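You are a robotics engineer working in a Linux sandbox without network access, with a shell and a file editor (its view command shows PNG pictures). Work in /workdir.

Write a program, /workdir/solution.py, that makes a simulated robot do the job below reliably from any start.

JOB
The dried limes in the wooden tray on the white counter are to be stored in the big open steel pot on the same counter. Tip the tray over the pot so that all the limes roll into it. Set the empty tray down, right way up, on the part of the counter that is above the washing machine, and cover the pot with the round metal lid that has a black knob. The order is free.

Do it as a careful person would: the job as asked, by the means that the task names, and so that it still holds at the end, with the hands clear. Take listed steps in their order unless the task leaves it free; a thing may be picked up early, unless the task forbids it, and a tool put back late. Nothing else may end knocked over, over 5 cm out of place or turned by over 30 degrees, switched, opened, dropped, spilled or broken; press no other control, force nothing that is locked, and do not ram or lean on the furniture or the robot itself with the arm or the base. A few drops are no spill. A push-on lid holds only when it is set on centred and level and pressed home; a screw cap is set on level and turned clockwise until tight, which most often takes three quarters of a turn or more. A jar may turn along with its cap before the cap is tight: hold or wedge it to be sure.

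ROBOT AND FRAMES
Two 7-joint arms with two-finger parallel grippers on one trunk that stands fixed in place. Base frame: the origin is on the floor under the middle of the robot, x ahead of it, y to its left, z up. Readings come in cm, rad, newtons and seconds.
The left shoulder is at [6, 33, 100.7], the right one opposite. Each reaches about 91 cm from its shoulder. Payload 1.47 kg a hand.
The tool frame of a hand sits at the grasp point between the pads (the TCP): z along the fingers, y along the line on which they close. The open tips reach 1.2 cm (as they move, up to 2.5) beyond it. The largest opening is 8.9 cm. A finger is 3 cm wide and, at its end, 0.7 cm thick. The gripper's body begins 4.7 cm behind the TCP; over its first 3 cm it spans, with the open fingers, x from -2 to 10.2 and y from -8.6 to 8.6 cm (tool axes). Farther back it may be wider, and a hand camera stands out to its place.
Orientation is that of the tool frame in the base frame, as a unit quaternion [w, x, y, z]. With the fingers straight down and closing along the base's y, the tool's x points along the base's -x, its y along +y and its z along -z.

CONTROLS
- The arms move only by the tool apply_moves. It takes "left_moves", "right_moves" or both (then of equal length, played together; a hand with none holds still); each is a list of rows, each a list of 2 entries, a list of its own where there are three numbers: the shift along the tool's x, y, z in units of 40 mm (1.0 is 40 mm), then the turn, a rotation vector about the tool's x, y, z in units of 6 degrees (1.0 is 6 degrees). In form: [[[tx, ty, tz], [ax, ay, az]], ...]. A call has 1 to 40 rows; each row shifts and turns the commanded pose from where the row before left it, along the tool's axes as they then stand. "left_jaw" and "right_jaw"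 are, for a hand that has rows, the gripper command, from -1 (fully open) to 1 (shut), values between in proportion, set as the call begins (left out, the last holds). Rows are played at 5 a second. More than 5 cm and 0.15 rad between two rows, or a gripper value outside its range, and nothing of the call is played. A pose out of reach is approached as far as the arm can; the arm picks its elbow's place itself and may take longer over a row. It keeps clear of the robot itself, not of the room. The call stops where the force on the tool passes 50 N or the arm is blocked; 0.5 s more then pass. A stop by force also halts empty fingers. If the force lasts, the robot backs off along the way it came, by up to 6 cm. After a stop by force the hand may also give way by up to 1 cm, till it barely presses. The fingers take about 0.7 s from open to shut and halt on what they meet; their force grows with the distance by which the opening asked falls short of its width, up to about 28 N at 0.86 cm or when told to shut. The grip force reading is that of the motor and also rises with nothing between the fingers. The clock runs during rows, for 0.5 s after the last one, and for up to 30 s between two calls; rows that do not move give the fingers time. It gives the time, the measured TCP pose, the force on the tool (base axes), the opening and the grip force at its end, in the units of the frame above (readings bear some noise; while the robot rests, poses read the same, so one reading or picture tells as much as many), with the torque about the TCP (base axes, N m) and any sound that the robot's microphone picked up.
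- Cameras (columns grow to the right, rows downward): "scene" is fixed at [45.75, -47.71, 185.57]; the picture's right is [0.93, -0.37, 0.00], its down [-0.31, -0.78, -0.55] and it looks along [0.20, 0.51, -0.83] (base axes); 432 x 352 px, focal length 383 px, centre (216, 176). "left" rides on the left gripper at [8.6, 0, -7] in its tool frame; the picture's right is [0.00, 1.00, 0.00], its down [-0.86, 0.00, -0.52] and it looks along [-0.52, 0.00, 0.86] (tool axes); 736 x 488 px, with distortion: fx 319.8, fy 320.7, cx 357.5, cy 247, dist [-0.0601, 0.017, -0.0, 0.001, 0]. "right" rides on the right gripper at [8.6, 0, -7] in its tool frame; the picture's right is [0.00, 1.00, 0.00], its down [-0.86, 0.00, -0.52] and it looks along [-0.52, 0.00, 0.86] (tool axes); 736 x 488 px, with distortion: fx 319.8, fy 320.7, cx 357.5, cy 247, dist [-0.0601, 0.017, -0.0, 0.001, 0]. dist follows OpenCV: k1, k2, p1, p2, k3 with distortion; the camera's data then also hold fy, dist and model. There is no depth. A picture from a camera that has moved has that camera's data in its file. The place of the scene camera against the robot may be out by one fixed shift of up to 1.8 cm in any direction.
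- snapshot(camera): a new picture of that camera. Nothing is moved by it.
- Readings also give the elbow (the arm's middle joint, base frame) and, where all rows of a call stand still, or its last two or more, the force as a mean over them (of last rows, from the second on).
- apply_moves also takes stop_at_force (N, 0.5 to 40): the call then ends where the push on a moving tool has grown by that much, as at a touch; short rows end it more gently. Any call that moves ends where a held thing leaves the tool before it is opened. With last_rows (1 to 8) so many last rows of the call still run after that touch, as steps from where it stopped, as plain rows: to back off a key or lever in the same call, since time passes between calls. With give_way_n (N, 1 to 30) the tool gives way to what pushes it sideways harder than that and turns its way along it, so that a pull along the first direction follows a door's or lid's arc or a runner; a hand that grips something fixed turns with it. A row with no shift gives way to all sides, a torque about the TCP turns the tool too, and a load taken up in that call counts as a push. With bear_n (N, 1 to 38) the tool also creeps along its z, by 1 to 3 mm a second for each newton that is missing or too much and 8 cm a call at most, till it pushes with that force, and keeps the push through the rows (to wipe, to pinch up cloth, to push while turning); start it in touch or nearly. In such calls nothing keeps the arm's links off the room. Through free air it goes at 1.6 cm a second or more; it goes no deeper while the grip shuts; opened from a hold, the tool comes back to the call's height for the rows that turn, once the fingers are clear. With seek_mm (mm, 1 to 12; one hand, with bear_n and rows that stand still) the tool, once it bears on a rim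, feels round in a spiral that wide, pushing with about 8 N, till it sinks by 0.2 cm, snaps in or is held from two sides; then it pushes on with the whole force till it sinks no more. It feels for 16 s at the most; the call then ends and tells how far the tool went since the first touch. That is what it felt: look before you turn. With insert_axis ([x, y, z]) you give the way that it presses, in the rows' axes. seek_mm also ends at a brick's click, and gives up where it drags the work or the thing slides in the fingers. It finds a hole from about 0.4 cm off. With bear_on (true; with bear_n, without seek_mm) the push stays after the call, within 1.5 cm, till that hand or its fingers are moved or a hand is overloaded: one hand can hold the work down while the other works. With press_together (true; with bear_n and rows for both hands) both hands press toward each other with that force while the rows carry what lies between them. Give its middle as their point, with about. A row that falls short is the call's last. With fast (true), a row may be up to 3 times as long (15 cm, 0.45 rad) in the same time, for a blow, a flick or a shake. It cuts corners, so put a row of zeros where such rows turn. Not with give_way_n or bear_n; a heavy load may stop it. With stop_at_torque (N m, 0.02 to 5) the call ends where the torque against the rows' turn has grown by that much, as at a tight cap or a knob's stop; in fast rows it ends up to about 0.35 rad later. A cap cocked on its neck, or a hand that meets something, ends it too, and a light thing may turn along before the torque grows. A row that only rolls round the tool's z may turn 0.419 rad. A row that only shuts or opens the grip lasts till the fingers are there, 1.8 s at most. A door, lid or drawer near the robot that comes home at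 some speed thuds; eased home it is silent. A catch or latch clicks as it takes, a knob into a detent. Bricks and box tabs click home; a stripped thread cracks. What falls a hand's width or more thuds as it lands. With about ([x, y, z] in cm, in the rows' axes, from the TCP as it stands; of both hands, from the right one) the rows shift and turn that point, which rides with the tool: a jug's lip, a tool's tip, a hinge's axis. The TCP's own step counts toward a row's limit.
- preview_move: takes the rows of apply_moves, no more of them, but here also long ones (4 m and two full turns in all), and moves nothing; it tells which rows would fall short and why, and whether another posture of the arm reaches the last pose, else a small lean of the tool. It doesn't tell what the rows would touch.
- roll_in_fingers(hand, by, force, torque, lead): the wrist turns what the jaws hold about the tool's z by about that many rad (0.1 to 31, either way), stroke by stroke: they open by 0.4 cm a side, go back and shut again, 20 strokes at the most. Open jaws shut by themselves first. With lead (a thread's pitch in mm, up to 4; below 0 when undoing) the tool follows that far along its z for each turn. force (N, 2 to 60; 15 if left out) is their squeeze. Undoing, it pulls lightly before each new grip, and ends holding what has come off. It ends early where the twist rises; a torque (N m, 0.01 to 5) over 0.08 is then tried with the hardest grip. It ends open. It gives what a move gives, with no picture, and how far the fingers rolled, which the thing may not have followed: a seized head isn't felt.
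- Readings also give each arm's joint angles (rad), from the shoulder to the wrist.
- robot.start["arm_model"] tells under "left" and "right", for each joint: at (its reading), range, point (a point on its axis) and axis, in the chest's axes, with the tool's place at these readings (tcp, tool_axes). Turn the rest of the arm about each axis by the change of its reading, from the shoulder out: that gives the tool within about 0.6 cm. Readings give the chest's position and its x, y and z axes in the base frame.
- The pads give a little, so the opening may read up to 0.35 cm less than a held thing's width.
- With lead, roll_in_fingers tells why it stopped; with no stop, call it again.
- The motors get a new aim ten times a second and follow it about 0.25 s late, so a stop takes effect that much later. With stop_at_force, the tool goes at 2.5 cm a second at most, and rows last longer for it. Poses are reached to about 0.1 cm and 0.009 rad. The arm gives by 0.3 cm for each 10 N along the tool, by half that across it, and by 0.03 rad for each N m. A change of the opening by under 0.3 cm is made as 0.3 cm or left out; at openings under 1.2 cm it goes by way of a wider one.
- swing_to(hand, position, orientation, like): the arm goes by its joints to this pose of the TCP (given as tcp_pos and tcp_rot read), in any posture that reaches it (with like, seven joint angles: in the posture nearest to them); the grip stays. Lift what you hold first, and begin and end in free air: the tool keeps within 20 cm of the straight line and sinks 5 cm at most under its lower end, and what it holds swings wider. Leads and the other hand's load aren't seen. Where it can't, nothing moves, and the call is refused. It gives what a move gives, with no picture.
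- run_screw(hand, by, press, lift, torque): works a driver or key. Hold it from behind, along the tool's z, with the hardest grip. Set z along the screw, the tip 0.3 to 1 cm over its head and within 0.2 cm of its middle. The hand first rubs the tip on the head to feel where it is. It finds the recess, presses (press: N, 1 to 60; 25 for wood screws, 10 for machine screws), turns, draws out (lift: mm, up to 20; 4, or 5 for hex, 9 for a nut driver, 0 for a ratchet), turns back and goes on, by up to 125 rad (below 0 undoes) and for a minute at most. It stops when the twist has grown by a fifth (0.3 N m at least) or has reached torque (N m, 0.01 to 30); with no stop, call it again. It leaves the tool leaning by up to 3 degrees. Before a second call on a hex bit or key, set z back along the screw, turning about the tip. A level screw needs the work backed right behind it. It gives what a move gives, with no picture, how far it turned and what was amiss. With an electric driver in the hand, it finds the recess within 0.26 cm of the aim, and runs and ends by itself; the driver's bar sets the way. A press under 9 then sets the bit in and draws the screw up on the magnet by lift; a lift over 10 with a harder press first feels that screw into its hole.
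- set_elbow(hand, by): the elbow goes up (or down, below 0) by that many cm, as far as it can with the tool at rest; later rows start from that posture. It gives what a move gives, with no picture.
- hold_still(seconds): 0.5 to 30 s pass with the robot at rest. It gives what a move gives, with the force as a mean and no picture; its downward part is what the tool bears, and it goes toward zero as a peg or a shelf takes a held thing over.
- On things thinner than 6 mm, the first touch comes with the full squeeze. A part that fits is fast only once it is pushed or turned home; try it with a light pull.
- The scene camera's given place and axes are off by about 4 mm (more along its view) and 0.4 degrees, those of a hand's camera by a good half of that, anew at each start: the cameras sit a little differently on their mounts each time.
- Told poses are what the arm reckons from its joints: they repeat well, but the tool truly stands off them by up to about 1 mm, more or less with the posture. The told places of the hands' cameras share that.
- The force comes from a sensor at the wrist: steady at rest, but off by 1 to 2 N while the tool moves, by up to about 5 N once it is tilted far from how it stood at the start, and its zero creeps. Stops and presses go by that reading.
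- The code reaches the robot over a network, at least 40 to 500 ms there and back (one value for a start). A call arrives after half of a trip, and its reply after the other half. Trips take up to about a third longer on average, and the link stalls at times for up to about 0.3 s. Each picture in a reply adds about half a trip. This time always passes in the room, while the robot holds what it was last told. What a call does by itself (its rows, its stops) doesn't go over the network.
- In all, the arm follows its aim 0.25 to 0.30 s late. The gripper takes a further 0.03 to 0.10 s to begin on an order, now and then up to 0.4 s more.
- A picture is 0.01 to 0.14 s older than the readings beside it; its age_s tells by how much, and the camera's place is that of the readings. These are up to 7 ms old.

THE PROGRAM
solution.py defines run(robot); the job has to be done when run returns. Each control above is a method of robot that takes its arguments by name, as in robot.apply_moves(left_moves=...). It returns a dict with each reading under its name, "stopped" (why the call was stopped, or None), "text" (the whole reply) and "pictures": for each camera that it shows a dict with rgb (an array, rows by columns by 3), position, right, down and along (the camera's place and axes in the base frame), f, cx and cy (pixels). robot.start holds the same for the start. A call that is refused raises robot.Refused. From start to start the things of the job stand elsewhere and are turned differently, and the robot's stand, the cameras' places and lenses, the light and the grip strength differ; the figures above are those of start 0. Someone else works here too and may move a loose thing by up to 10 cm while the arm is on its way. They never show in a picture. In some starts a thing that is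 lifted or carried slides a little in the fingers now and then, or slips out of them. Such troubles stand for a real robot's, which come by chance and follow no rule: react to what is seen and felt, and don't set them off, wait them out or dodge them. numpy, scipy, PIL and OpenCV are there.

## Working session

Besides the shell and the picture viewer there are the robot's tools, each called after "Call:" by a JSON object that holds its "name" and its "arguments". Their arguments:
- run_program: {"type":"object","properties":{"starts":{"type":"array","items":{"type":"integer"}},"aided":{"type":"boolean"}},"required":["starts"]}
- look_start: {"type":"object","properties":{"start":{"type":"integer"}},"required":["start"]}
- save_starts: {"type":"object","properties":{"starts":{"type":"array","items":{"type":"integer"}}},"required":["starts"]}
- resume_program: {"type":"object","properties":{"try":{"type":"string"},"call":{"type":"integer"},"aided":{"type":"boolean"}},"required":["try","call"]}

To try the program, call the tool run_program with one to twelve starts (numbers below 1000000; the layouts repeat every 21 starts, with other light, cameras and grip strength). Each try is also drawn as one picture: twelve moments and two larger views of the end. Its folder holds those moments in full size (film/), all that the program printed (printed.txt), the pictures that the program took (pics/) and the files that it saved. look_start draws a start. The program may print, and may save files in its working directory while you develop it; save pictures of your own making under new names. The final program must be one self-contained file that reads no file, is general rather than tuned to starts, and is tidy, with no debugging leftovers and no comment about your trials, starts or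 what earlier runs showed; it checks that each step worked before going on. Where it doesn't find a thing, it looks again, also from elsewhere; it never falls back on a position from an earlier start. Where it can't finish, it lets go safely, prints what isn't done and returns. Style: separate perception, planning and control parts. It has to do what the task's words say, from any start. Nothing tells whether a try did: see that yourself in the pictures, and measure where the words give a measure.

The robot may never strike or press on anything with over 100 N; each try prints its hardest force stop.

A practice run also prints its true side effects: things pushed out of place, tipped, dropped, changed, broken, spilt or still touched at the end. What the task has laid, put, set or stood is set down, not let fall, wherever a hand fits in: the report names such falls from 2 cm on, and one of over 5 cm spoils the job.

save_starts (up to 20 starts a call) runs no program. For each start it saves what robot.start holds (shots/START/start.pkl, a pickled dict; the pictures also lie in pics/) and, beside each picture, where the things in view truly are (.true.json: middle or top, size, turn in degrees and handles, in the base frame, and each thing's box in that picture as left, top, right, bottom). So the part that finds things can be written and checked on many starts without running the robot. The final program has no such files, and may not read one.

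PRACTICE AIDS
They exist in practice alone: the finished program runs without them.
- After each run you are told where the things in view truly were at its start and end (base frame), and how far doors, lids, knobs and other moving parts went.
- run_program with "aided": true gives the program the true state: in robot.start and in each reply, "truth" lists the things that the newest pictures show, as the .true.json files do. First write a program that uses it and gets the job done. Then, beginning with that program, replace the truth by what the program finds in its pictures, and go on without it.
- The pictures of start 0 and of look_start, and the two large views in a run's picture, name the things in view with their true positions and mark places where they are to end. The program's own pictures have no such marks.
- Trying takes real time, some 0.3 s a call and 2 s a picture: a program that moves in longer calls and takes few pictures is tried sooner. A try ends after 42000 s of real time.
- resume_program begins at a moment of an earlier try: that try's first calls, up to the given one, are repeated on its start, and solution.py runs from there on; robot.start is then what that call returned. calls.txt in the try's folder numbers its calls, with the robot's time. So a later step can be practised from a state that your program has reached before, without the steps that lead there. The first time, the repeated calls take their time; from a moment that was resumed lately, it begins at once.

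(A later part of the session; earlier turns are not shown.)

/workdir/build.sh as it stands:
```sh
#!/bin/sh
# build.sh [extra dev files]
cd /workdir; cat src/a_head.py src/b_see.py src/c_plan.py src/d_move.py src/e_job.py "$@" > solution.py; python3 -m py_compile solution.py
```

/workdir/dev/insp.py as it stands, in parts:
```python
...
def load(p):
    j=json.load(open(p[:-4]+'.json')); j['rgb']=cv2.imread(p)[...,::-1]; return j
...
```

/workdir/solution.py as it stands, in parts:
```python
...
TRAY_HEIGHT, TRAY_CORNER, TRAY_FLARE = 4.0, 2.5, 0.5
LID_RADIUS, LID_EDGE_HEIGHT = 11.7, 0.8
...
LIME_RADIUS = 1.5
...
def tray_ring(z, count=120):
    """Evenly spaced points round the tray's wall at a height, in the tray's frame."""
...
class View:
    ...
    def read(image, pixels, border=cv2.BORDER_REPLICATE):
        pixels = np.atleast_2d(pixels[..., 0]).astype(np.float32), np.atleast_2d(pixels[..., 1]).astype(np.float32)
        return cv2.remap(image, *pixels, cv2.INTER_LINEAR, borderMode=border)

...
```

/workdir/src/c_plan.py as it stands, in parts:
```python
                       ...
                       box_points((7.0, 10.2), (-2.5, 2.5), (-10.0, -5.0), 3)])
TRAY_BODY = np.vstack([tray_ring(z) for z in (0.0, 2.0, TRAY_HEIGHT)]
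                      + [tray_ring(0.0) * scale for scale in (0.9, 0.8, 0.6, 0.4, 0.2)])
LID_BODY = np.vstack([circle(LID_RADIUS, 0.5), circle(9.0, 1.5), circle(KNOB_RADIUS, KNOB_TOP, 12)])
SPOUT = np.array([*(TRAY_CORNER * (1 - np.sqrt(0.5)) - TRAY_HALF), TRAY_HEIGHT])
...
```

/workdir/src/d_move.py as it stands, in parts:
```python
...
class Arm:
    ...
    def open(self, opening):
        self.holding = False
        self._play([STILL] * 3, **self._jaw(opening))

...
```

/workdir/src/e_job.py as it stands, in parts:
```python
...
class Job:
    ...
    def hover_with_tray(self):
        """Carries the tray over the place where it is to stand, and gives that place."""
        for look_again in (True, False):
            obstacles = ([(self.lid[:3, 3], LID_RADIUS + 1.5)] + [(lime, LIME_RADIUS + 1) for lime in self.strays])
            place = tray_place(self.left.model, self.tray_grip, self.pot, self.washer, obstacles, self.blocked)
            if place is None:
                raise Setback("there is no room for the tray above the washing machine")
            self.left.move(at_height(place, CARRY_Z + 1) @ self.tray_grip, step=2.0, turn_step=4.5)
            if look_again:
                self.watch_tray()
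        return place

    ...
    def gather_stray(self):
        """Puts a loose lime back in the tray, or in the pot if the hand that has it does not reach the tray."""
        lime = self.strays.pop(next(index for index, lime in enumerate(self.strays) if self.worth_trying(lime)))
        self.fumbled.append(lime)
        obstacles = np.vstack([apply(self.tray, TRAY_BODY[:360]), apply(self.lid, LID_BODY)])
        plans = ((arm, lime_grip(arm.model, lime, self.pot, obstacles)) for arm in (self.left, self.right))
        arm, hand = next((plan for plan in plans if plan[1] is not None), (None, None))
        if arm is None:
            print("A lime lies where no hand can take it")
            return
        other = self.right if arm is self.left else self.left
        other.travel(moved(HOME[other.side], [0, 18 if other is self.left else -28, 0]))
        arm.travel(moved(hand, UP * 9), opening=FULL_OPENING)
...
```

Call:
{"name": "run_program", "arguments": {"starts": [40,41,42,43,44,45,46,47,48,49,50,51]}}

```text
start 40: the program ran to its end; ended at 122 s after 61 calls; force stops 0; side effects: none; picture: runs/036_start40/film.png
truly, at the start (base frame, cm): dried lime tray middle [71.0, 33.0, 89.5], turned 0.0 degrees; festive pot middle [77.0, 5.0, 94.0], turned 0.0 degrees; dried lime middle [78.0, 41.8, 89.0], turned 179.0 degrees; dried lime middle [69.0, 41.3, 88.8], turned 74.0 degrees; dried lime middle [63.6, 43.0, 89.1], turned -167.0 degrees; dried lime middle [73.8, 36.8, 89.1], turned 144.0 degrees; dried lime middle [69.6, 36.4, 88.8], turned -17.0 degrees; dried lime middle [64.3, 38.9, 88.8], turned 133.0 degrees; dried lime middle [78.0, 32.5, 89.3], turned 171.0 degrees; dried lime middle [73.8, 33.3, 89.1], turned -108.0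 degrees; dried lime middle [69.0, 33.1, 89.3], turned -174.0 degrees; dried lime middle [63.7, 32.1, 88.9], turned 157.0 degrees; dried lime middle [77.7, 28.2, 89.3], turned -6.0 degrees; dried lime middle [72.1, 28.4, 88.9], turned -91.0 degrees; dried lime middle [69.6, 28.4, 88.8], turned -140.0 degrees; dried lime middle [64.2, 29.2, 88.9], turned -179.0 degrees
truly, at the end (base frame, cm): dried lime tray middle [81.9, 29.6, 89.5], turned 90.0 degrees; festive pot middle [77.0, 5.0, 94.0], turned 0.0 degrees; festive pot lid middle [77.0, 4.8, 102.9], turned 8.0 degrees; boiler reset button middle [81.2, -5.4, 146.4], slid to -0.0 (shut 0.0, open 0.3); washer power button middle [53.5, -18.5, 78.5], slid to -0.0 (shut 0.0, open 0.3); boiler radiator heat knob middle [80.2, -6.1, 150.6], turned to 90.0 degrees (shut 0.0, open 180.0)
truly, parts that move: boiler reset button slides from 0 (shut) to 3 (open) mm: -0 at the start, -0 to -0 on the way, -0 at the end; washer power button slides from 0 (shut) to 3 (open) mm: -0 at the start, -0 to -0 on the way, -0 at the end; boiler radiator heat knob turns from 0 (shut) to 180 (open) degrees: 90 at the start, 90 to 90 on the way, 90 at the end
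Setback: the tray is no longer where it was seen
Done.

start 41: the program ran to its end; ended at 121 s after 55 calls; force stops 0; side effects: none; picture: runs/036_start41/film.png
truly, at the start (base frame, cm): dried lime tray middle [76.0, 33.0, 89.5], turned 0.0 degrees; festive pot middle [82.0, 5.0, 94.0], turned 0.0 degrees; dried lime middle [83.0, 41.8, 89.0], turned 179.0 degrees; dried lime middle [74.0, 41.3, 88.8], turned 74.0 degrees; dried lime middle [68.6, 43.0, 89.1], turned -167.0 degrees; dried lime middle [78.8, 36.8, 89.1], turned 144.0 degrees; dried lime middle [74.6, 36.4, 88.8], turned -17.0 degrees; dried lime middle [69.3, 38.9, 88.8], turned 133.0 degrees; dried lime middle [83.0, 32.5, 89.3], turned 171.0 degrees; dried lime middle [78.8, 33.3, 89.1], turned -108.0 degrees; dried lime middle [74.0, 33.1, 89.3], turned -174.0 degrees; dried lime middle [68.7, 32.1, 88.9], turned 157.0 degrees; dried lime middle [82.7, 28.2, 89.3], turned -6.0 degrees; dried lime middle [77.1, 28.4, 88.9], turned -91.0 degrees; dried lime middle [74.6, 28.4, 88.8], turned -140.0 degrees; dried lime middle [69.2, 29.2, 88.9], turned -179.0 degrees
truly, at the end (base frame, cm): dried lime tray middle [78.7, 30.5, 89.5], turned 90.0 degrees; festive pot middle [82.0, 5.0, 94.0], turned 0.0 degrees; counter above the washer top [84.0, 13.0, 87.5], turned 0.0 degrees; festive pot lid middle [81.9, 5.1, 102.9], turned 90.0 degrees; washer power button middle [58.5, -18.5, 78.5], slid to -0.0 (shut 0.0, open 0.3)
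truly, parts that move: washer power button slides from 0 (shut) to 3 (open) mm: -0 at the start, -0 to -0 on the way, -0 at the end
Done.

start 42: the program ran to its end; ended at 136 s after 55 calls; force stops 0; side effects: none; picture: runs/036_start42/film.png
truly, at the start (base frame, cm): dried lime tray middle [76.0, 33.0, 89.5], turned 0.0 degrees; festive pot middle [82.0, 5.0, 94.0], turned 0.0 degrees; dried lime middle [83.0, 41.8, 89.0], turned 179.0 degrees; dried lime middle [74.0, 41.3, 88.8], turned 74.0 degrees; dried lime middle [68.6, 43.0, 89.1], turned -167.0 degrees; dried lime middle [78.8, 36.8, 89.1], turned 144.0 degrees; dried lime middle [74.6, 36.4, 88.8], turned -17.0 degrees; dried lime middle [69.3, 38.9, 88.8], turned 133.0 degrees; dried lime middle [83.0, 32.5, 89.3], turned 171.0 degrees; dried lime middle [78.8, 33.3, 89.1], turned -108.0 degrees; dried lime middle [74.0, 33.1, 89.3], turned -174.0 degrees; dried lime middle [68.7, 32.1, 88.9], turned 157.0 degrees; dried lime middle [82.7, 28.2, 89.3], turned -6.0 degrees; dried lime middle [77.1, 28.4, 88.9], turned -91.0 degrees; dried lime middle [74.6, 28.4, 88.8], turned -140.0 degrees; dried lime middle [69.2, 29.2, 88.9], turned -179.0 degrees
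truly, at the end (base frame, cm): dried lime tray middle [78.6, 30.2, 89.5], turned 90.0 degrees; festive pot middle [82.0, 5.0, 94.0], turned 0.0 degrees; festive pot lid middle [82.0, 4.9, 102.9], turned -168.0 degrees; washer power button middle [58.5, -18.5, 78.5], slid to -0.0 (shut 0.0, open 0.3)
truly, parts that move: washer power button slides from 0 (shut) to 3 (open) mm: -0 at the start, -0 to -0 on the way, -0 at the end
Done.

start 43: the program ran to its end; ended at 115 s after 54 calls; force stops 0; side effects: none; picture: runs/036_start43/film.png
truly, at the start (base frame, cm): dried lime tray middle [71.0, 33.0, 89.5], turned 0.0 degrees; festive pot middle [77.0, 5.0, 94.0], turned 0.0 degrees; dried lime middle [78.0, 41.8, 89.0], turned 179.0 degrees; dried lime middle [69.0, 41.3, 88.8], turned 74.0 degrees; dried lime middle [63.6, 43.0, 89.1], turned -167.0 degrees; dried lime middle [73.8, 36.8, 89.1], turned 144.0 degrees; dried lime middle [69.6, 36.4, 88.8], turned -17.0 degrees; dried lime middle [64.3, 38.9, 88.8], turned 133.0 degrees; dried lime middle [78.0, 32.5, 89.3], turned 171.0 degrees; dried lime middle [73.8, 33.3, 89.1], turned -108.0 degrees; dried lime middle [69.0, 33.1, 89.3], turned -174.0 degrees; dried lime middle [63.7, 32.1, 88.9], turned 157.0 degrees; dried lime middle [77.7, 28.2, 89.3], turned -6.0 degrees; dried lime middle [72.1, 28.4, 88.9], turned -91.0 degrees; dried lime middle [69.6, 28.4, 88.8], turned -140.0 degrees; dried lime middle [64.2, 29.2, 88.9], turned -179.0 degrees
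truly, at the end (base frame, cm): dried lime tray middle [73.8, 30.2, 89.5], turned 90.0 degrees; festive pot middle [77.0, 5.0, 94.0], turned 0.0 degrees; counter above the washer top [79.0, 13.0, 87.5], turned 0.0 degrees; festive pot lid middle [77.2, 4.8, 102.9], turned 6.0 degrees; washer power button middle [53.5, -18.5, 78.5], slid to -0.0 (shut 0.0, open 0.3)
truly, parts that move: washer power button slides from 0 (shut) to 3 (open) mm: -0 at the start, -0 to -0 on the way, -0 at the end
Done.

start 44: the program ran to its end; ended at 122 s after 55 calls; force stops 0; side effects: none; picture: runs/036_start44/film.png
truly, at the start (base frame, cm): dried lime tray middle [76.0, 33.0, 89.5], turned 0.0 degrees; festive pot middle [82.0, 5.0, 94.0], turned 0.0 degrees; dried lime middle [83.0, 41.8, 89.0], turned 179.0 degrees; dried lime middle [74.0, 41.3, 88.8], turned 74.0 degrees; dried lime middle [68.6, 43.0, 89.1], turned -167.0 degrees; dried lime middle [78.8, 36.8, 89.1], turned 144.0 degrees; dried lime middle [74.6, 36.4, 88.8], turned -17.0 degrees; dried lime middle [69.3, 38.9, 88.8], turned 133.0 degrees; dried lime middle [83.0, 32.5, 89.3], turned 171.0 degrees; dried lime middle [78.8, 33.3, 89.1], turned -108.0 degrees; dried lime middle [74.0, 33.1, 89.3], turned -174.0 degrees; dried lime middle [68.7, 32.1, 88.9], turned 157.0 degrees; dried lime middle [82.7, 28.2, 89.3], turned -6.0 degrees; dried lime middle [77.1, 28.4, 88.9], turned -91.0 degrees; dried lime middle [74.6, 28.4, 88.8], turned -140.0 degrees; dried lime middle [69.2, 29.2, 88.9], turned -179.0 degrees
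truly, at the end (base frame, cm): dried lime tray middle [78.6, 30.7, 89.5], turned 90.0 degrees; festive pot middle [82.0, 5.0, 94.0], turned 0.0 degrees; counter above the washer top [84.0, 13.0, 87.5], turned 0.0 degrees; festive pot lid middle [81.9, 5.2, 102.9], turned 92.0 degrees; washer power button middle [58.5, -18.5, 78.5], slid to -0.0 (shut 0.0, open 0.3)
truly, parts that move: washer power button slides from 0 (shut) to 3 (open) mm: -0 at the start, -0 to -0 on the way, -0 at the end
Done.

start 45: the program ran to its end; ended at 130 s after 55 calls; force stops 0; side effects: none; picture: runs/036_start45/film.png
truly, at the start (base frame, cm): dried lime tray middle [71.0, 28.0, 89.5], turned 0.0 degrees; festive pot middle [77.0, 0.0, 94.0], turned 0.0 degrees; dried lime middle [78.0, 36.8, 89.0], turned 179.0 degrees; dried lime middle [69.0, 36.3, 88.8], turned 74.0 degrees; dried lime middle [63.6, 38.0, 89.1], turned -167.0 degrees; dried lime middle [73.8, 31.8, 89.1], turned 144.0 degrees; dried lime middle [69.6, 31.4, 88.8], turned -17.0 degrees; dried lime middle [64.3, 33.9, 88.8], turned 133.0 degrees; dried lime middle [78.0, 27.5, 89.3], turned 171.0 degrees; dried lime middle [73.8, 28.3, 89.1], turned -108.0 degrees; dried lime middle [69.0, 28.1, 89.3], turned -174.0 degrees; dried lime middle [63.7, 27.1, 88.9], turned 157.0 degrees; dried lime middle [77.7, 23.2, 89.3], turned -6.0 degrees; dried lime middle [72.1, 23.4, 88.9], turned -91.0 degrees; dried lime middle [69.6, 23.4, 88.8], turned -140.0 degrees; dried lime middle [64.2, 24.2, 88.9], turned -179.0 degrees
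truly, at the end (base frame, cm): dried lime tray middle [74.7, 25.2, 89.5], turned 90.0 degrees; festive pot middle [77.0, 0.0, 94.0], turned 0.0 degrees; festive pot lid middle [77.1, 0.2, 102.9], turned -164.0 degrees; boiler reset button middle [81.2, -10.4, 146.4], slid to -0.0 (shut 0.0, open 0.3); boiler radiator heat knob middle [80.2, -11.1, 150.6], turned to 90.0 degrees (shut 0.0, open 180.0); washer power button middle [53.5, -23.5, 78.5], slid to -0.0 (shut 0.0, open 0.3); boiler tap heat knob middle [80.2, -6.5, 150.6], turned to 90.0 degrees (shut 0.0, open 180.0); boiler season knob middle [80.2, -1.9, 150.6], turned to 60.0 degrees (shut 0.0, open 120.0); washer programme dial middle [52.1, -15.2, 76.1], turned to 0.0 degrees (shut 0.0, open 240.0)
truly, parts that move: boiler reset button slides from 0 (shut) to 3 (open) mm: -0 at the start, -0 to -0 on the way, -0 at the end; boiler radiator heat knob turns from 0 (shut) to 180 (open) degrees: 90 at the start, 90 to 90 on the way, 90 at the end; washer power button slides from 0 (shut) to 3 (open) mm: -0 at the start, -0 to -0 on the way, -0 at the end; boiler tap heat knob turns from 0 (shut) to 180 (open) degrees: 90 at the start, 90 to 90 on the way, 90 at the end; boiler season knob turns from 0 (shut) to 120 (open) degrees: 60 at the start, 60 to 60 on the way, 60 at the end; washer programme dial turns from 0 (shut) to 240 (open) degrees: 0 at the start, 0 to 0 on the way, 0 at the end
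Done.

start 46: the program ran to its end; ended at 144 s after 69 calls; force stops 0; side effects: none; picture: runs/036_start46/film.png
truly, at the start (base frame, cm): dried lime tray middle [71.0, 28.0, 89.5], turned 0.0 degrees; festive pot middle [77.0, 0.0, 94.0], turned 0.0 degrees; dried lime middle [78.0, 36.8, 89.0], turned 179.0 degrees; dried lime middle [69.0, 36.3, 88.8], turned 74.0 degrees; dried lime middle [63.6, 38.0, 89.1], turned -167.0 degrees; dried lime middle [73.8, 31.8, 89.1], turned 144.0 degrees; dried lime middle [69.6, 31.4, 88.8], turned -17.0 degrees; dried lime middle [64.3, 33.9, 88.8], turned 133.0 degrees; dried lime middle [78.0, 27.5, 89.3], turned 171.0 degrees; dried lime middle [73.8, 28.3, 89.1], turned -108.0 degrees; dried lime middle [69.0, 28.1, 89.3], turned -174.0 degrees; dried lime middle [63.7, 27.1, 88.9], turned 157.0 degrees; dried lime middle [77.7, 23.2, 89.3], turned -6.0 degrees; dried lime middle [72.1, 23.4, 88.9], turned -91.0 degrees; dried lime middle [69.6, 23.4, 88.8], turned -140.0 degrees; dried lime middle [64.2, 24.2, 88.9], turned -179.0 degrees
truly, at the end (base frame, cm): dried lime tray middle [73.5, 25.1, 89.5], turned 90.0 degrees; festive pot middle [77.0, 0.0, 94.0], turned 0.0 degrees; counter above the washer top [79.0, 8.0, 87.5], turned 0.0 degrees; festive pot lid middle [77.2, -0.4, 102.9], turned -70.0 degrees; washer power button middle [53.5, -23.5, 78.5], slid to -0.0 (shut 0.0, open 0.3); washer programme dial middle [52.1, -15.2, 76.1], turned to 0.0 degrees (shut 0.0, open 240.0)
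truly, parts that move: washer power button slides from 0 (shut) to 3 (open) mm: -0 at the start, -0 to -0 on the way, -0 at the end; washer programme dial turns from 0 (shut) to 240 (open) degrees: 0 at the start, 0 to 0 on the way, 0 at the end
Setback: what the right hand held has slipped out
Done.

start 47: the program ran to its end; ended at 125 s after 55 calls; force stops 0; side effects: none; picture: runs/036_start47/film.png
truly, at the start (base frame, cm): dried lime tray middle [71.0, 33.0, 89.5], turned 0.0 degrees; festive pot middle [77.0, 5.0, 94.0], turned 0.0 degrees; dried lime middle [78.0, 41.8, 89.0], turned 179.0 degrees; dried lime middle [69.0, 41.3, 88.8], turned 74.0 degrees; dried lime middle [63.6, 43.0, 89.1], turned -167.0 degrees; dried lime middle [73.8, 36.8, 89.1], turned 144.0 degrees; dried lime middle [69.6, 36.4, 88.8], turned -17.0 degrees; dried lime middle [64.3, 38.9, 88.8], turned 133.0 degrees; dried lime middle [78.0, 32.5, 89.3], turned 171.0 degrees; dried lime middle [73.8, 33.3, 89.1], turned -108.0 degrees; dried lime middle [69.0, 33.1, 89.3], turned -174.0 degrees; dried lime middle [63.7, 32.1, 88.9], turned 157.0 degrees; dried lime middle [77.7, 28.2, 89.3], turned -6.0 degrees; dried lime middle [72.1, 28.4, 88.9], turned -91.0 degrees; dried lime middle [69.6, 28.4, 88.8], turned -140.0 degrees; dried lime middle [64.2, 29.2, 88.9], turned -179.0 degrees
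truly, at the end (base frame, cm): dried lime tray middle [73.8, 30.3, 89.5], turned 90.0 degrees; festive pot middle [77.0, 5.0, 94.0], turned 0.0 degrees; festive pot lid middle [77.0, 5.0, 102.9], turned -75.0 degrees; boiler reset button middle [81.2, -5.4, 146.4], slid to -0.0 (shut 0.0, open 0.3); washer power button middle [53.5, -18.5, 78.5], slid to -0.0 (shut 0.0, open 0.3); boiler radiator heat knob middle [80.2, -6.1, 150.6], turned to 90.0 degrees (shut 0.0, open 180.0); boiler tap heat knob middle [80.2, -1.5, 150.6], turned to 90.0 degrees (shut 0.0, open 180.0)
truly, parts that move: boiler reset button slides from 0 (shut) to 3 (open) mm: -0 at the start, -0 to -0 on the way, -0 at the end; washer power button slides from 0 (shut) to 3 (open) mm: -0 at the start, -0 to -0 on the way, -0 at the end; boiler radiator heat knob turns from 0 (shut) to 180 (open) degrees: 90 at the start, 90 to 90 on the way, 90 at the end; boiler tap heat knob turns from 0 (shut) to 180 (open) degrees: 90 at the start, 90 to 90 on the way, 90 at the end
Done.

start 48: the program ran to its end; ended at 119 s after 55 calls; force stops 0; side effects: none; picture: runs/036_start48/film.png
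truly, at the start (base frame, cm): dried lime tray middle [71.0, 38.0, 89.5], turned 0.0 degrees; festive pot middle [77.0, 10.0, 94.0], turned 0.0 degrees; dried lime middle [78.0, 46.8, 89.0], turned 179.0 degrees; dried lime middle [69.0, 46.3, 88.8], turned 74.0 degrees; dried lime middle [63.6, 48.0, 89.1], turned -167.0 degrees; dried lime middle [73.8, 41.8, 89.1], turned 144.0 degrees; dried lime middle [69.6, 41.4, 88.8], turned -17.0 degrees; dried lime middle [64.3, 43.9, 88.8], turned 133.0 degrees; dried lime middle [78.0, 37.5, 89.3], turned 171.0 degrees; dried lime middle [73.8, 38.3, 89.1], turned -108.0 degrees; dried lime middle [69.0, 38.1, 89.3], turned -174.0 degrees; dried lime middle [63.7, 37.1, 88.9], turned 157.0 degrees; dried lime middle [77.7, 33.2, 89.3], turned -6.0 degrees; dried lime middle [72.1, 33.4, 88.9], turned -91.0 degrees; dried lime middle [69.6, 33.4, 88.8], turned -140.0 degrees; dried lime middle [64.2, 34.2, 88.9], turned -179.0 degrees
truly, at the end (base frame, cm): dried lime tray middle [72.7, 35.6, 89.5], turned 90.0 degrees; festive pot middle [77.0, 10.0, 94.0], turned 0.0 degrees; festive pot lid middle [76.7, 10.1, 102.9], turned -163.0 degrees; washer power button middle [53.5, -13.5, 78.5], slid to -0.0 (shut 0.0, open 0.3); boiler reset button middle [81.2, -0.4, 146.4], slid to -0.0 (shut 0.0, open 0.3)
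truly, parts that move: washer power button slides from 0 (shut) to 3 (open) mm: -0 at the start, -0 to -0 on the way, -0 at the end; boiler reset button slides from 0 (shut) to 3 (open) mm: -0 at the start, -0 to -0 on the way, -0 at the end
Done.

start 49: the program ran to its end; ended at 153 s after 69 calls; force stops 0; side effects: none; picture: runs/036_start49/film.png
truly, at the start (base frame, cm): dried lime tray middle [76.0, 33.0, 89.5], turned 0.0 degrees; festive pot middle [82.0, 5.0, 94.0], turned 0.0 degrees; dried lime middle [83.0, 41.8, 89.0], turned 179.0 degrees; dried lime middle [74.0, 41.3, 88.8], turned 74.0 degrees; dried lime middle [68.6, 43.0, 89.1], turned -167.0 degrees; dried lime middle [78.8, 36.8, 89.1], turned 144.0 degrees; dried lime middle [74.6, 36.4, 88.8], turned -17.0 degrees; dried lime middle [69.3, 38.9, 88.8], turned 133.0 degrees; dried lime middle [83.0, 32.5, 89.3], turned 171.0 degrees; dried lime middle [78.8, 33.3, 89.1], turned -108.0 degrees; dried lime middle [74.0, 33.1, 89.3], turned -174.0 degrees; dried lime middle [68.7, 32.1, 88.9], turned 157.0 degrees; dried lime middle [82.7, 28.2, 89.3], turned -6.0 degrees; dried lime middle [77.1, 28.4, 88.9], turned -91.0 degrees; dried lime middle [74.6, 28.4, 88.8], turned -140.0 degrees; dried lime middle [69.2, 29.2, 88.9], turned -179.0 degrees
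truly, at the end (base frame, cm): dried lime tray middle [77.7, 30.1, 89.5], turned 90.0 degrees; festive pot middle [82.0, 5.0, 94.0], turned 0.0 degrees; festive pot lid middle [82.1, 5.0, 102.9], turned 105.0 degrees; washer power button middle [58.5, -18.5, 78.5], slid to -0.0 (shut 0.0, open 0.3)
truly, parts that move: washer power button slides from 0 (shut) to 3 (open) mm: -0 at the start, -0 to -0 on the way, -0 at the end
Setback: what the right hand held has slipped out
Done.

start 50: the program ran to its end; ended at 120 s after 55 calls; force stops 0; side effects: none; picture: runs/036_start50/film.png
truly, at the start (base frame, cm): dried lime tray middle [76.0, 33.0, 89.5], turned 0.0 degrees; festive pot middle [82.0, 5.0, 94.0], turned 0.0 degrees; dried lime middle [83.0, 41.8, 89.0], turned 179.0 degrees; dried lime middle [74.0, 41.3, 88.8], turned 74.0 degrees; dried lime middle [68.6, 43.0, 89.1], turned -167.0 degrees; dried lime middle [78.8, 36.8, 89.1], turned 144.0 degrees; dried lime middle [74.6, 36.4, 88.8], turned -17.0 degrees; dried lime middle [69.3, 38.9, 88.8], turned 133.0 degrees; dried lime middle [83.0, 32.5, 89.3], turned 171.0 degrees; dried lime middle [78.8, 33.3, 89.1], turned -108.0 degrees; dried lime middle [74.0, 33.1, 89.3], turned -174.0 degrees; dried lime middle [68.7, 32.1, 88.9], turned 157.0 degrees; dried lime middle [82.7, 28.2, 89.3], turned -6.0 degrees; dried lime middle [77.1, 28.4, 88.9], turned -91.0 degrees; dried lime middle [74.6, 28.4, 88.8], turned -140.0 degrees; dried lime middle [69.2, 29.2, 88.9], turned -179.0 degrees
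truly, at the end (base frame, cm): dried lime tray middle [77.6, 30.7, 89.5], turned 90.0 degrees; festive pot middle [82.0, 5.0, 94.0], turned 0.0 degrees; festive pot lid middle [82.0, 5.1, 102.9], turned -78.0 degrees; washer power button middle [58.5, -18.5, 78.5], slid to -0.0 (shut 0.0, open 0.3)
truly, parts that move: washer power button slides from 0 (shut) to 3 (open) mm: -0 at the start, -0 to -0 on the way, -0 at the end
Done.

start 51: the program ran to its end; ended at 132 s after 55 calls; force stops 0; side effects: none; picture: runs/036_start51/film.png
truly, at the start (base frame, cm): dried lime tray middle [71.0, 38.0, 89.5], turned 0.0 degrees; festive pot middle [77.0, 10.0, 94.0], turned 0.0 degrees; dried lime middle [78.0, 46.8, 89.0], turned 179.0 degrees; dried lime middle [69.0, 46.3, 88.8], turned 74.0 degrees; dried lime middle [63.6, 48.0, 89.1], turned -167.0 degrees; dried lime middle [73.8, 41.8, 89.1], turned 144.0 degrees; dried lime middle [69.6, 41.4, 88.8], turned -17.0 degrees; dried lime middle [64.3, 43.9, 88.8], turned 133.0 degrees; dried lime middle [78.0, 37.5, 89.3], turned 171.0 degrees; dried lime middle [73.8, 38.3, 89.1], turned -108.0 degrees; dried lime middle [69.0, 38.1, 89.3], turned -174.0 degrees; dried lime middle [63.7, 37.1, 88.9], turned 157.0 degrees; dried lime middle [77.7, 33.2, 89.3], turned -6.0 degrees; dried lime middle [72.1, 33.4, 88.9], turned -91.0 degrees; dried lime middle [69.6, 33.4, 88.8], turned -140.0 degrees; dried lime middle [64.2, 34.2, 88.9], turned -179.0 degrees
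truly, at the end (base frame, cm): dried lime tray middle [74.7, 35.6, 89.5], turned 90.0 degrees; festive pot middle [77.0, 10.0, 94.0], turned 0.0 degrees; festive pot lid middle [76.9, 9.9, 102.9], turned -174.0 degrees; washer power button middle [53.5, -13.5, 78.5], slid to -0.0 (shut 0.0, open 0.3); boiler reset button middle [81.2, -0.4, 146.4], slid to -0.0 (shut 0.0, open 0.3)
truly, parts that move: washer power button slides from 0 (shut) to 3 (open) mm: -0 at the start, -0 to -0 on the way, -0 at the end; boiler reset button slides from 0 (shut) to 3 (open) mm: -0 at the start, -0 to -0 on the way, -0 at the end
Done.
```

```bash
cd /workdir; for s in 46 49; do grep -B3 "^>> Setb" runs/036_start$s/log.txt | sed 's/ f \[.* w/ w/' | cut -c1-120; done; for d in runs/036_*; do echo ${d#runs/036_} $(grep -h "held_tray" $d/log.txt | sed -E 's/.*, ([-0-9.]+)\] yaw.*/\1/' | tr '\n' ' ') lid $(grep -h "held_lid" $d/log.txt | sed -E 's/.*, ([-0-9.]+)\] yaw.*tilt ([0-9.]+) .* (s[0-9.]+).*/\1 \2 \3/' | tr '\n' ' ') ev $(grep lime_ev $d/log.txt | awk '{printf "%.2f ",$2}'); done
cat > dev/potpics.py <<'E'
import sys,glob,json,cv2,numpy as np
# last close look into the pot and the tray inspection of each try
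tiles=[]
for d in sys.argv[1:]:
    P=[(p,json.load(open(p[:-4]+'.json'))) for p in sorted(glob.glob(d+'/pics/*_left.png'))]
    t=[p for p,j in P if abs(j['position'][2]-119.5)<0.6 and j['along'][2]<-0.98][-1]
    R=[(p,json.load(open(p[:-4]+'.json'))) for p in sorted(glob.glob(d+'/pics/*_right.png'))]
    q=[p for p,j in R if j['position'][2]>124 and j['position'][0]>58 and abs(j['along'][1])<0.4][-1]
    a=cv2.resize(cv2.imread(t)[0:400,180:580],(200,200),interpolation=cv2.INTER_AREA); b=cv2.resize(cv2.imread(q)[30:430,160:560],(200,200),interpolation=cv2.INTER_AREA)
    e=cv2.resize(cv2.imread(R[-1][0])[20:340,40:360],(200,200),interpolation=cv2.INTER_AREA)
    im=np.hstack([a,b,e]); cv2.putText(im,d.split('_')[-1],(3,14),0,0.5,(0,255,0),1); tiles.append(im)
while len(tiles)%3: tiles.append(tiles[0]*0)
cv2.imwrite('v/a.png',np.vstack([np.hstack(tiles[i:i+3]) for i in range(0,len(tiles),3)]))
E
python3 dev/potpics.py runs/036_*
```

```text
41 apply r 7 stop_at_force=5.00 t 94.4 [64.3, -20.87, 93.16] w 6.5  
42 apply r 5 right_jaw=1.00 t 96.5 [64.29, -20.86, 93.19] w 3.76  
43 apply r 4 t 98.5 [64.35, -20.82, 94.88] w 0.0 stopped in row 4 (right hand): the held thing left the tool; 
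>> Setback: what the right hand held has slipped out
42 apply r 5 right_jaw=1.00 t 102.0 [75.82, -17.48, 93.08] w 3.76  
43 apply r 4 t 103.6 [75.85, -17.4, 94.57] w 3.76  
44 apply r 14 t 105.4 [75.02, -20.38, 98.22] w 0.0 stopped in row 6 (right hand): the held thing left the tool; 
>> Setback: what the right hand held has slipped out
start40 3.36 3.23 lid 6.5 126.7 s0.89 ev 0.20
start41 3.15 3.73 lid 6.46 122.7 s0.93 ev 0.15
start42 3.21 3.33 lid 6.15 122.5 s0.93 ev 0.14
start43 3.69 3.69 lid 6.43 126.6 s0.89 ev 0.14
start44 3.8 4.18 lid 6.28 122.1 s0.90 ev 0.15
start45 3.97 4.11 lid 6.14 126.5 s0.85 ev 0.11
start46 3.14 3.52 lid 6.3 127.8 s0.68 ev 0.21
start47 3.67 4.34 lid held_lid None | z102.06 [0.07, -0.74, -1.51, -2.4] s0.54 v0.60 ev 0.11
start48 3.59 3.48 lid 6.35 126.9 s0.90 ev 0.11
start49 3.35 3.34 lid 6.21 121.9 s0.93 ev 0.12
start50 3.82 3.7 lid 5.82 121.6 s0.96 ev 0.17
start51 3.05 2.99 lid 5.7 126.1 s0.93 ev 0.13
```

View /workdir/v/a.png

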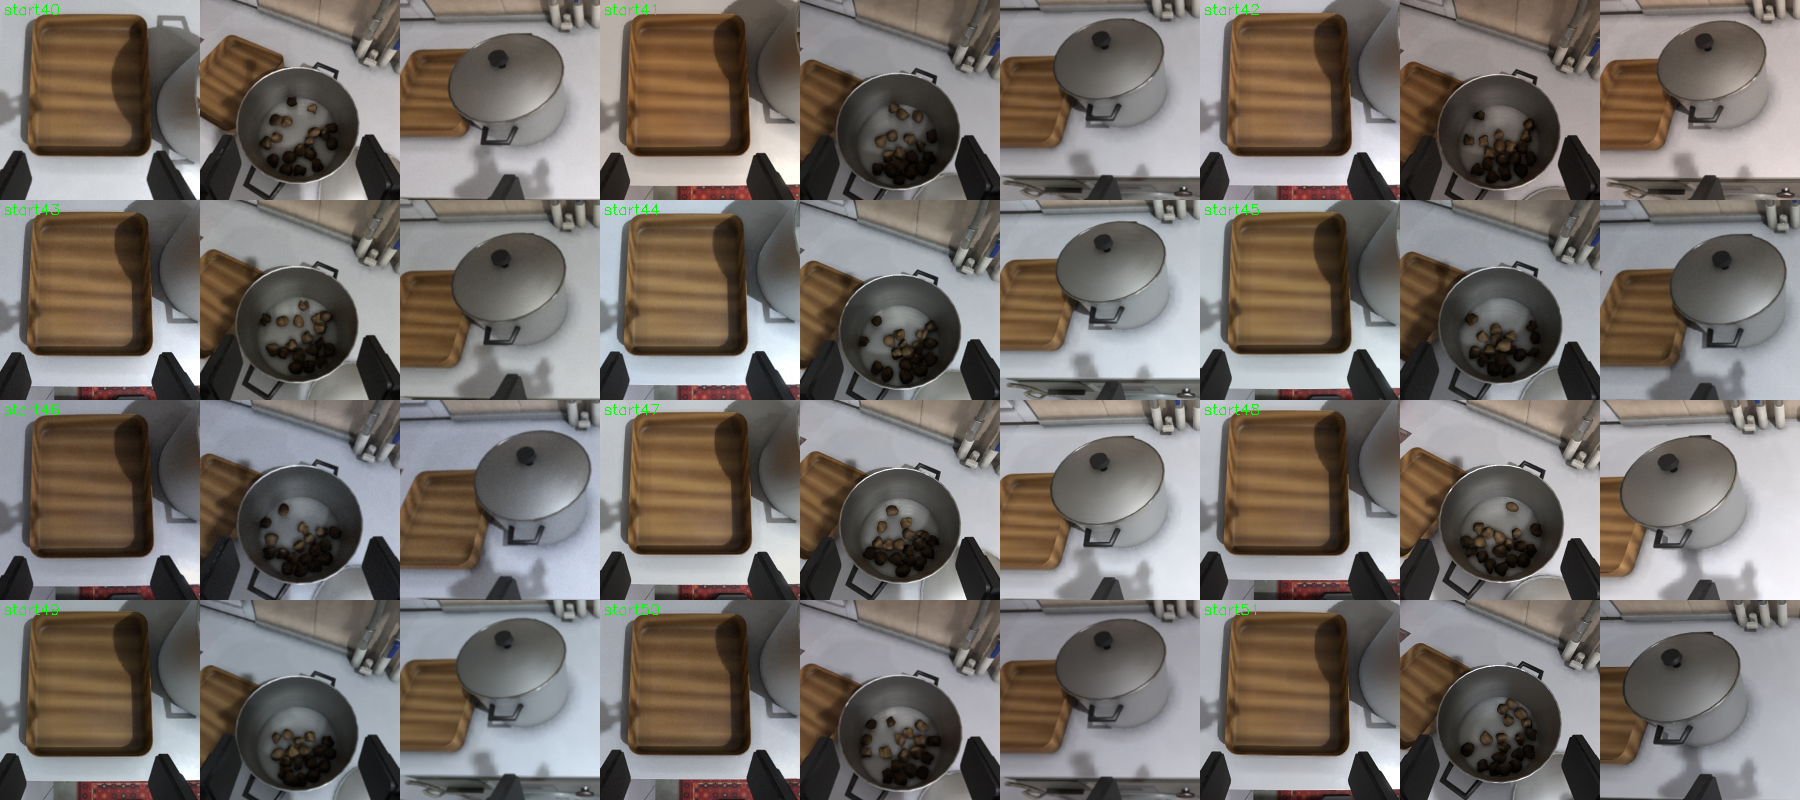

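```bash
cd /workdir; python3 - <<'E'
p='src/c_plan.py'; s=open(p).read()
old=s[s.index('TRAY_BODY = '):s.index('LID_BODY = ')]
s=s.replace(old,'''TRAY_WALLS = np.vstack([tray_ring(z) for z in (0.0, 2.0, TRAY_HEIGHT)])
TRAY_BODY = np.vstack([TRAY_WALLS] + [tray_ring(0.0) * scale for scale in (0.9, 0.8, 0.6, 0.4, 0.2)])
''')
open(p,'w').write(s)
p='src/e_job.py'; s=open(p).read()
s=s.replace('TRAY_BODY[:360]','TRAY_WALLS')
s=s.replace('obstacles = ([(self.lid[:3, 3], LID_RADIUS + 1.5)] + [(lime, LIME_RADIUS + 1) for lime in self.strays])','obstacles = [(self.lid[:3, 3], LID_RADIUS + 1.5)] + [(lime, LIME_RADIUS + 1) for lime in self.strays]')
open(p,'w').write(s)
E
./build.sh; awk 'length>120{print FILENAME": "FNR}' solution.py; grep -nE "open\(|truth|print\(|#" solution.py | cut -c1-150; wc -l solution.py; md5sum solution.py
```

```text
15:# Sizes of the things. Where they stand is found in the pictures.
28:# The hand, in the tool frame.
126:# ---------------------------------------------------------------------------------------------- perception
132:# A shape is a list of outlines: stacked rings, and the channel, outward sign and clear strength of their edge.
462:# ------------------------------------------------------------------------------------------------ planning
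475:# The pour, by tilt: its heading against the arm's line to the pot, and how far the spout is past the pot's middle.
694:# ------------------------------------------------------------------------------------------------- control
753:    def open(self, opening):
788:# ------------------------------------------------------------------------------------------------- the job
813:    # The order of the work
825:                print(f"Setback: {reason}")
877:                    arm.open(arm.opening + 2)
889:    # Looking
950:    # The tray
983:            arm.open(WALL_OPENING + arm.opening)
1035:                arm.open(WALL_OPENING)
1055:    # Limes that missed the pot
1065:            print("A lime lies where no hand can take it")
1077:            arm.open(LIME_OPENING)
1087:        arm.open(LIME_OPENING)
1089:    # The lid
1137:            arm.open(KNOB_OPENING)
1154:        arm.open(KNOB_OPENING)
1164:    print("Not done: " + "; ".join(missing) if missing else "Done.")
1164 solution.py
9b58e80ce37b50965cd943b040cd3445  solution.py
```

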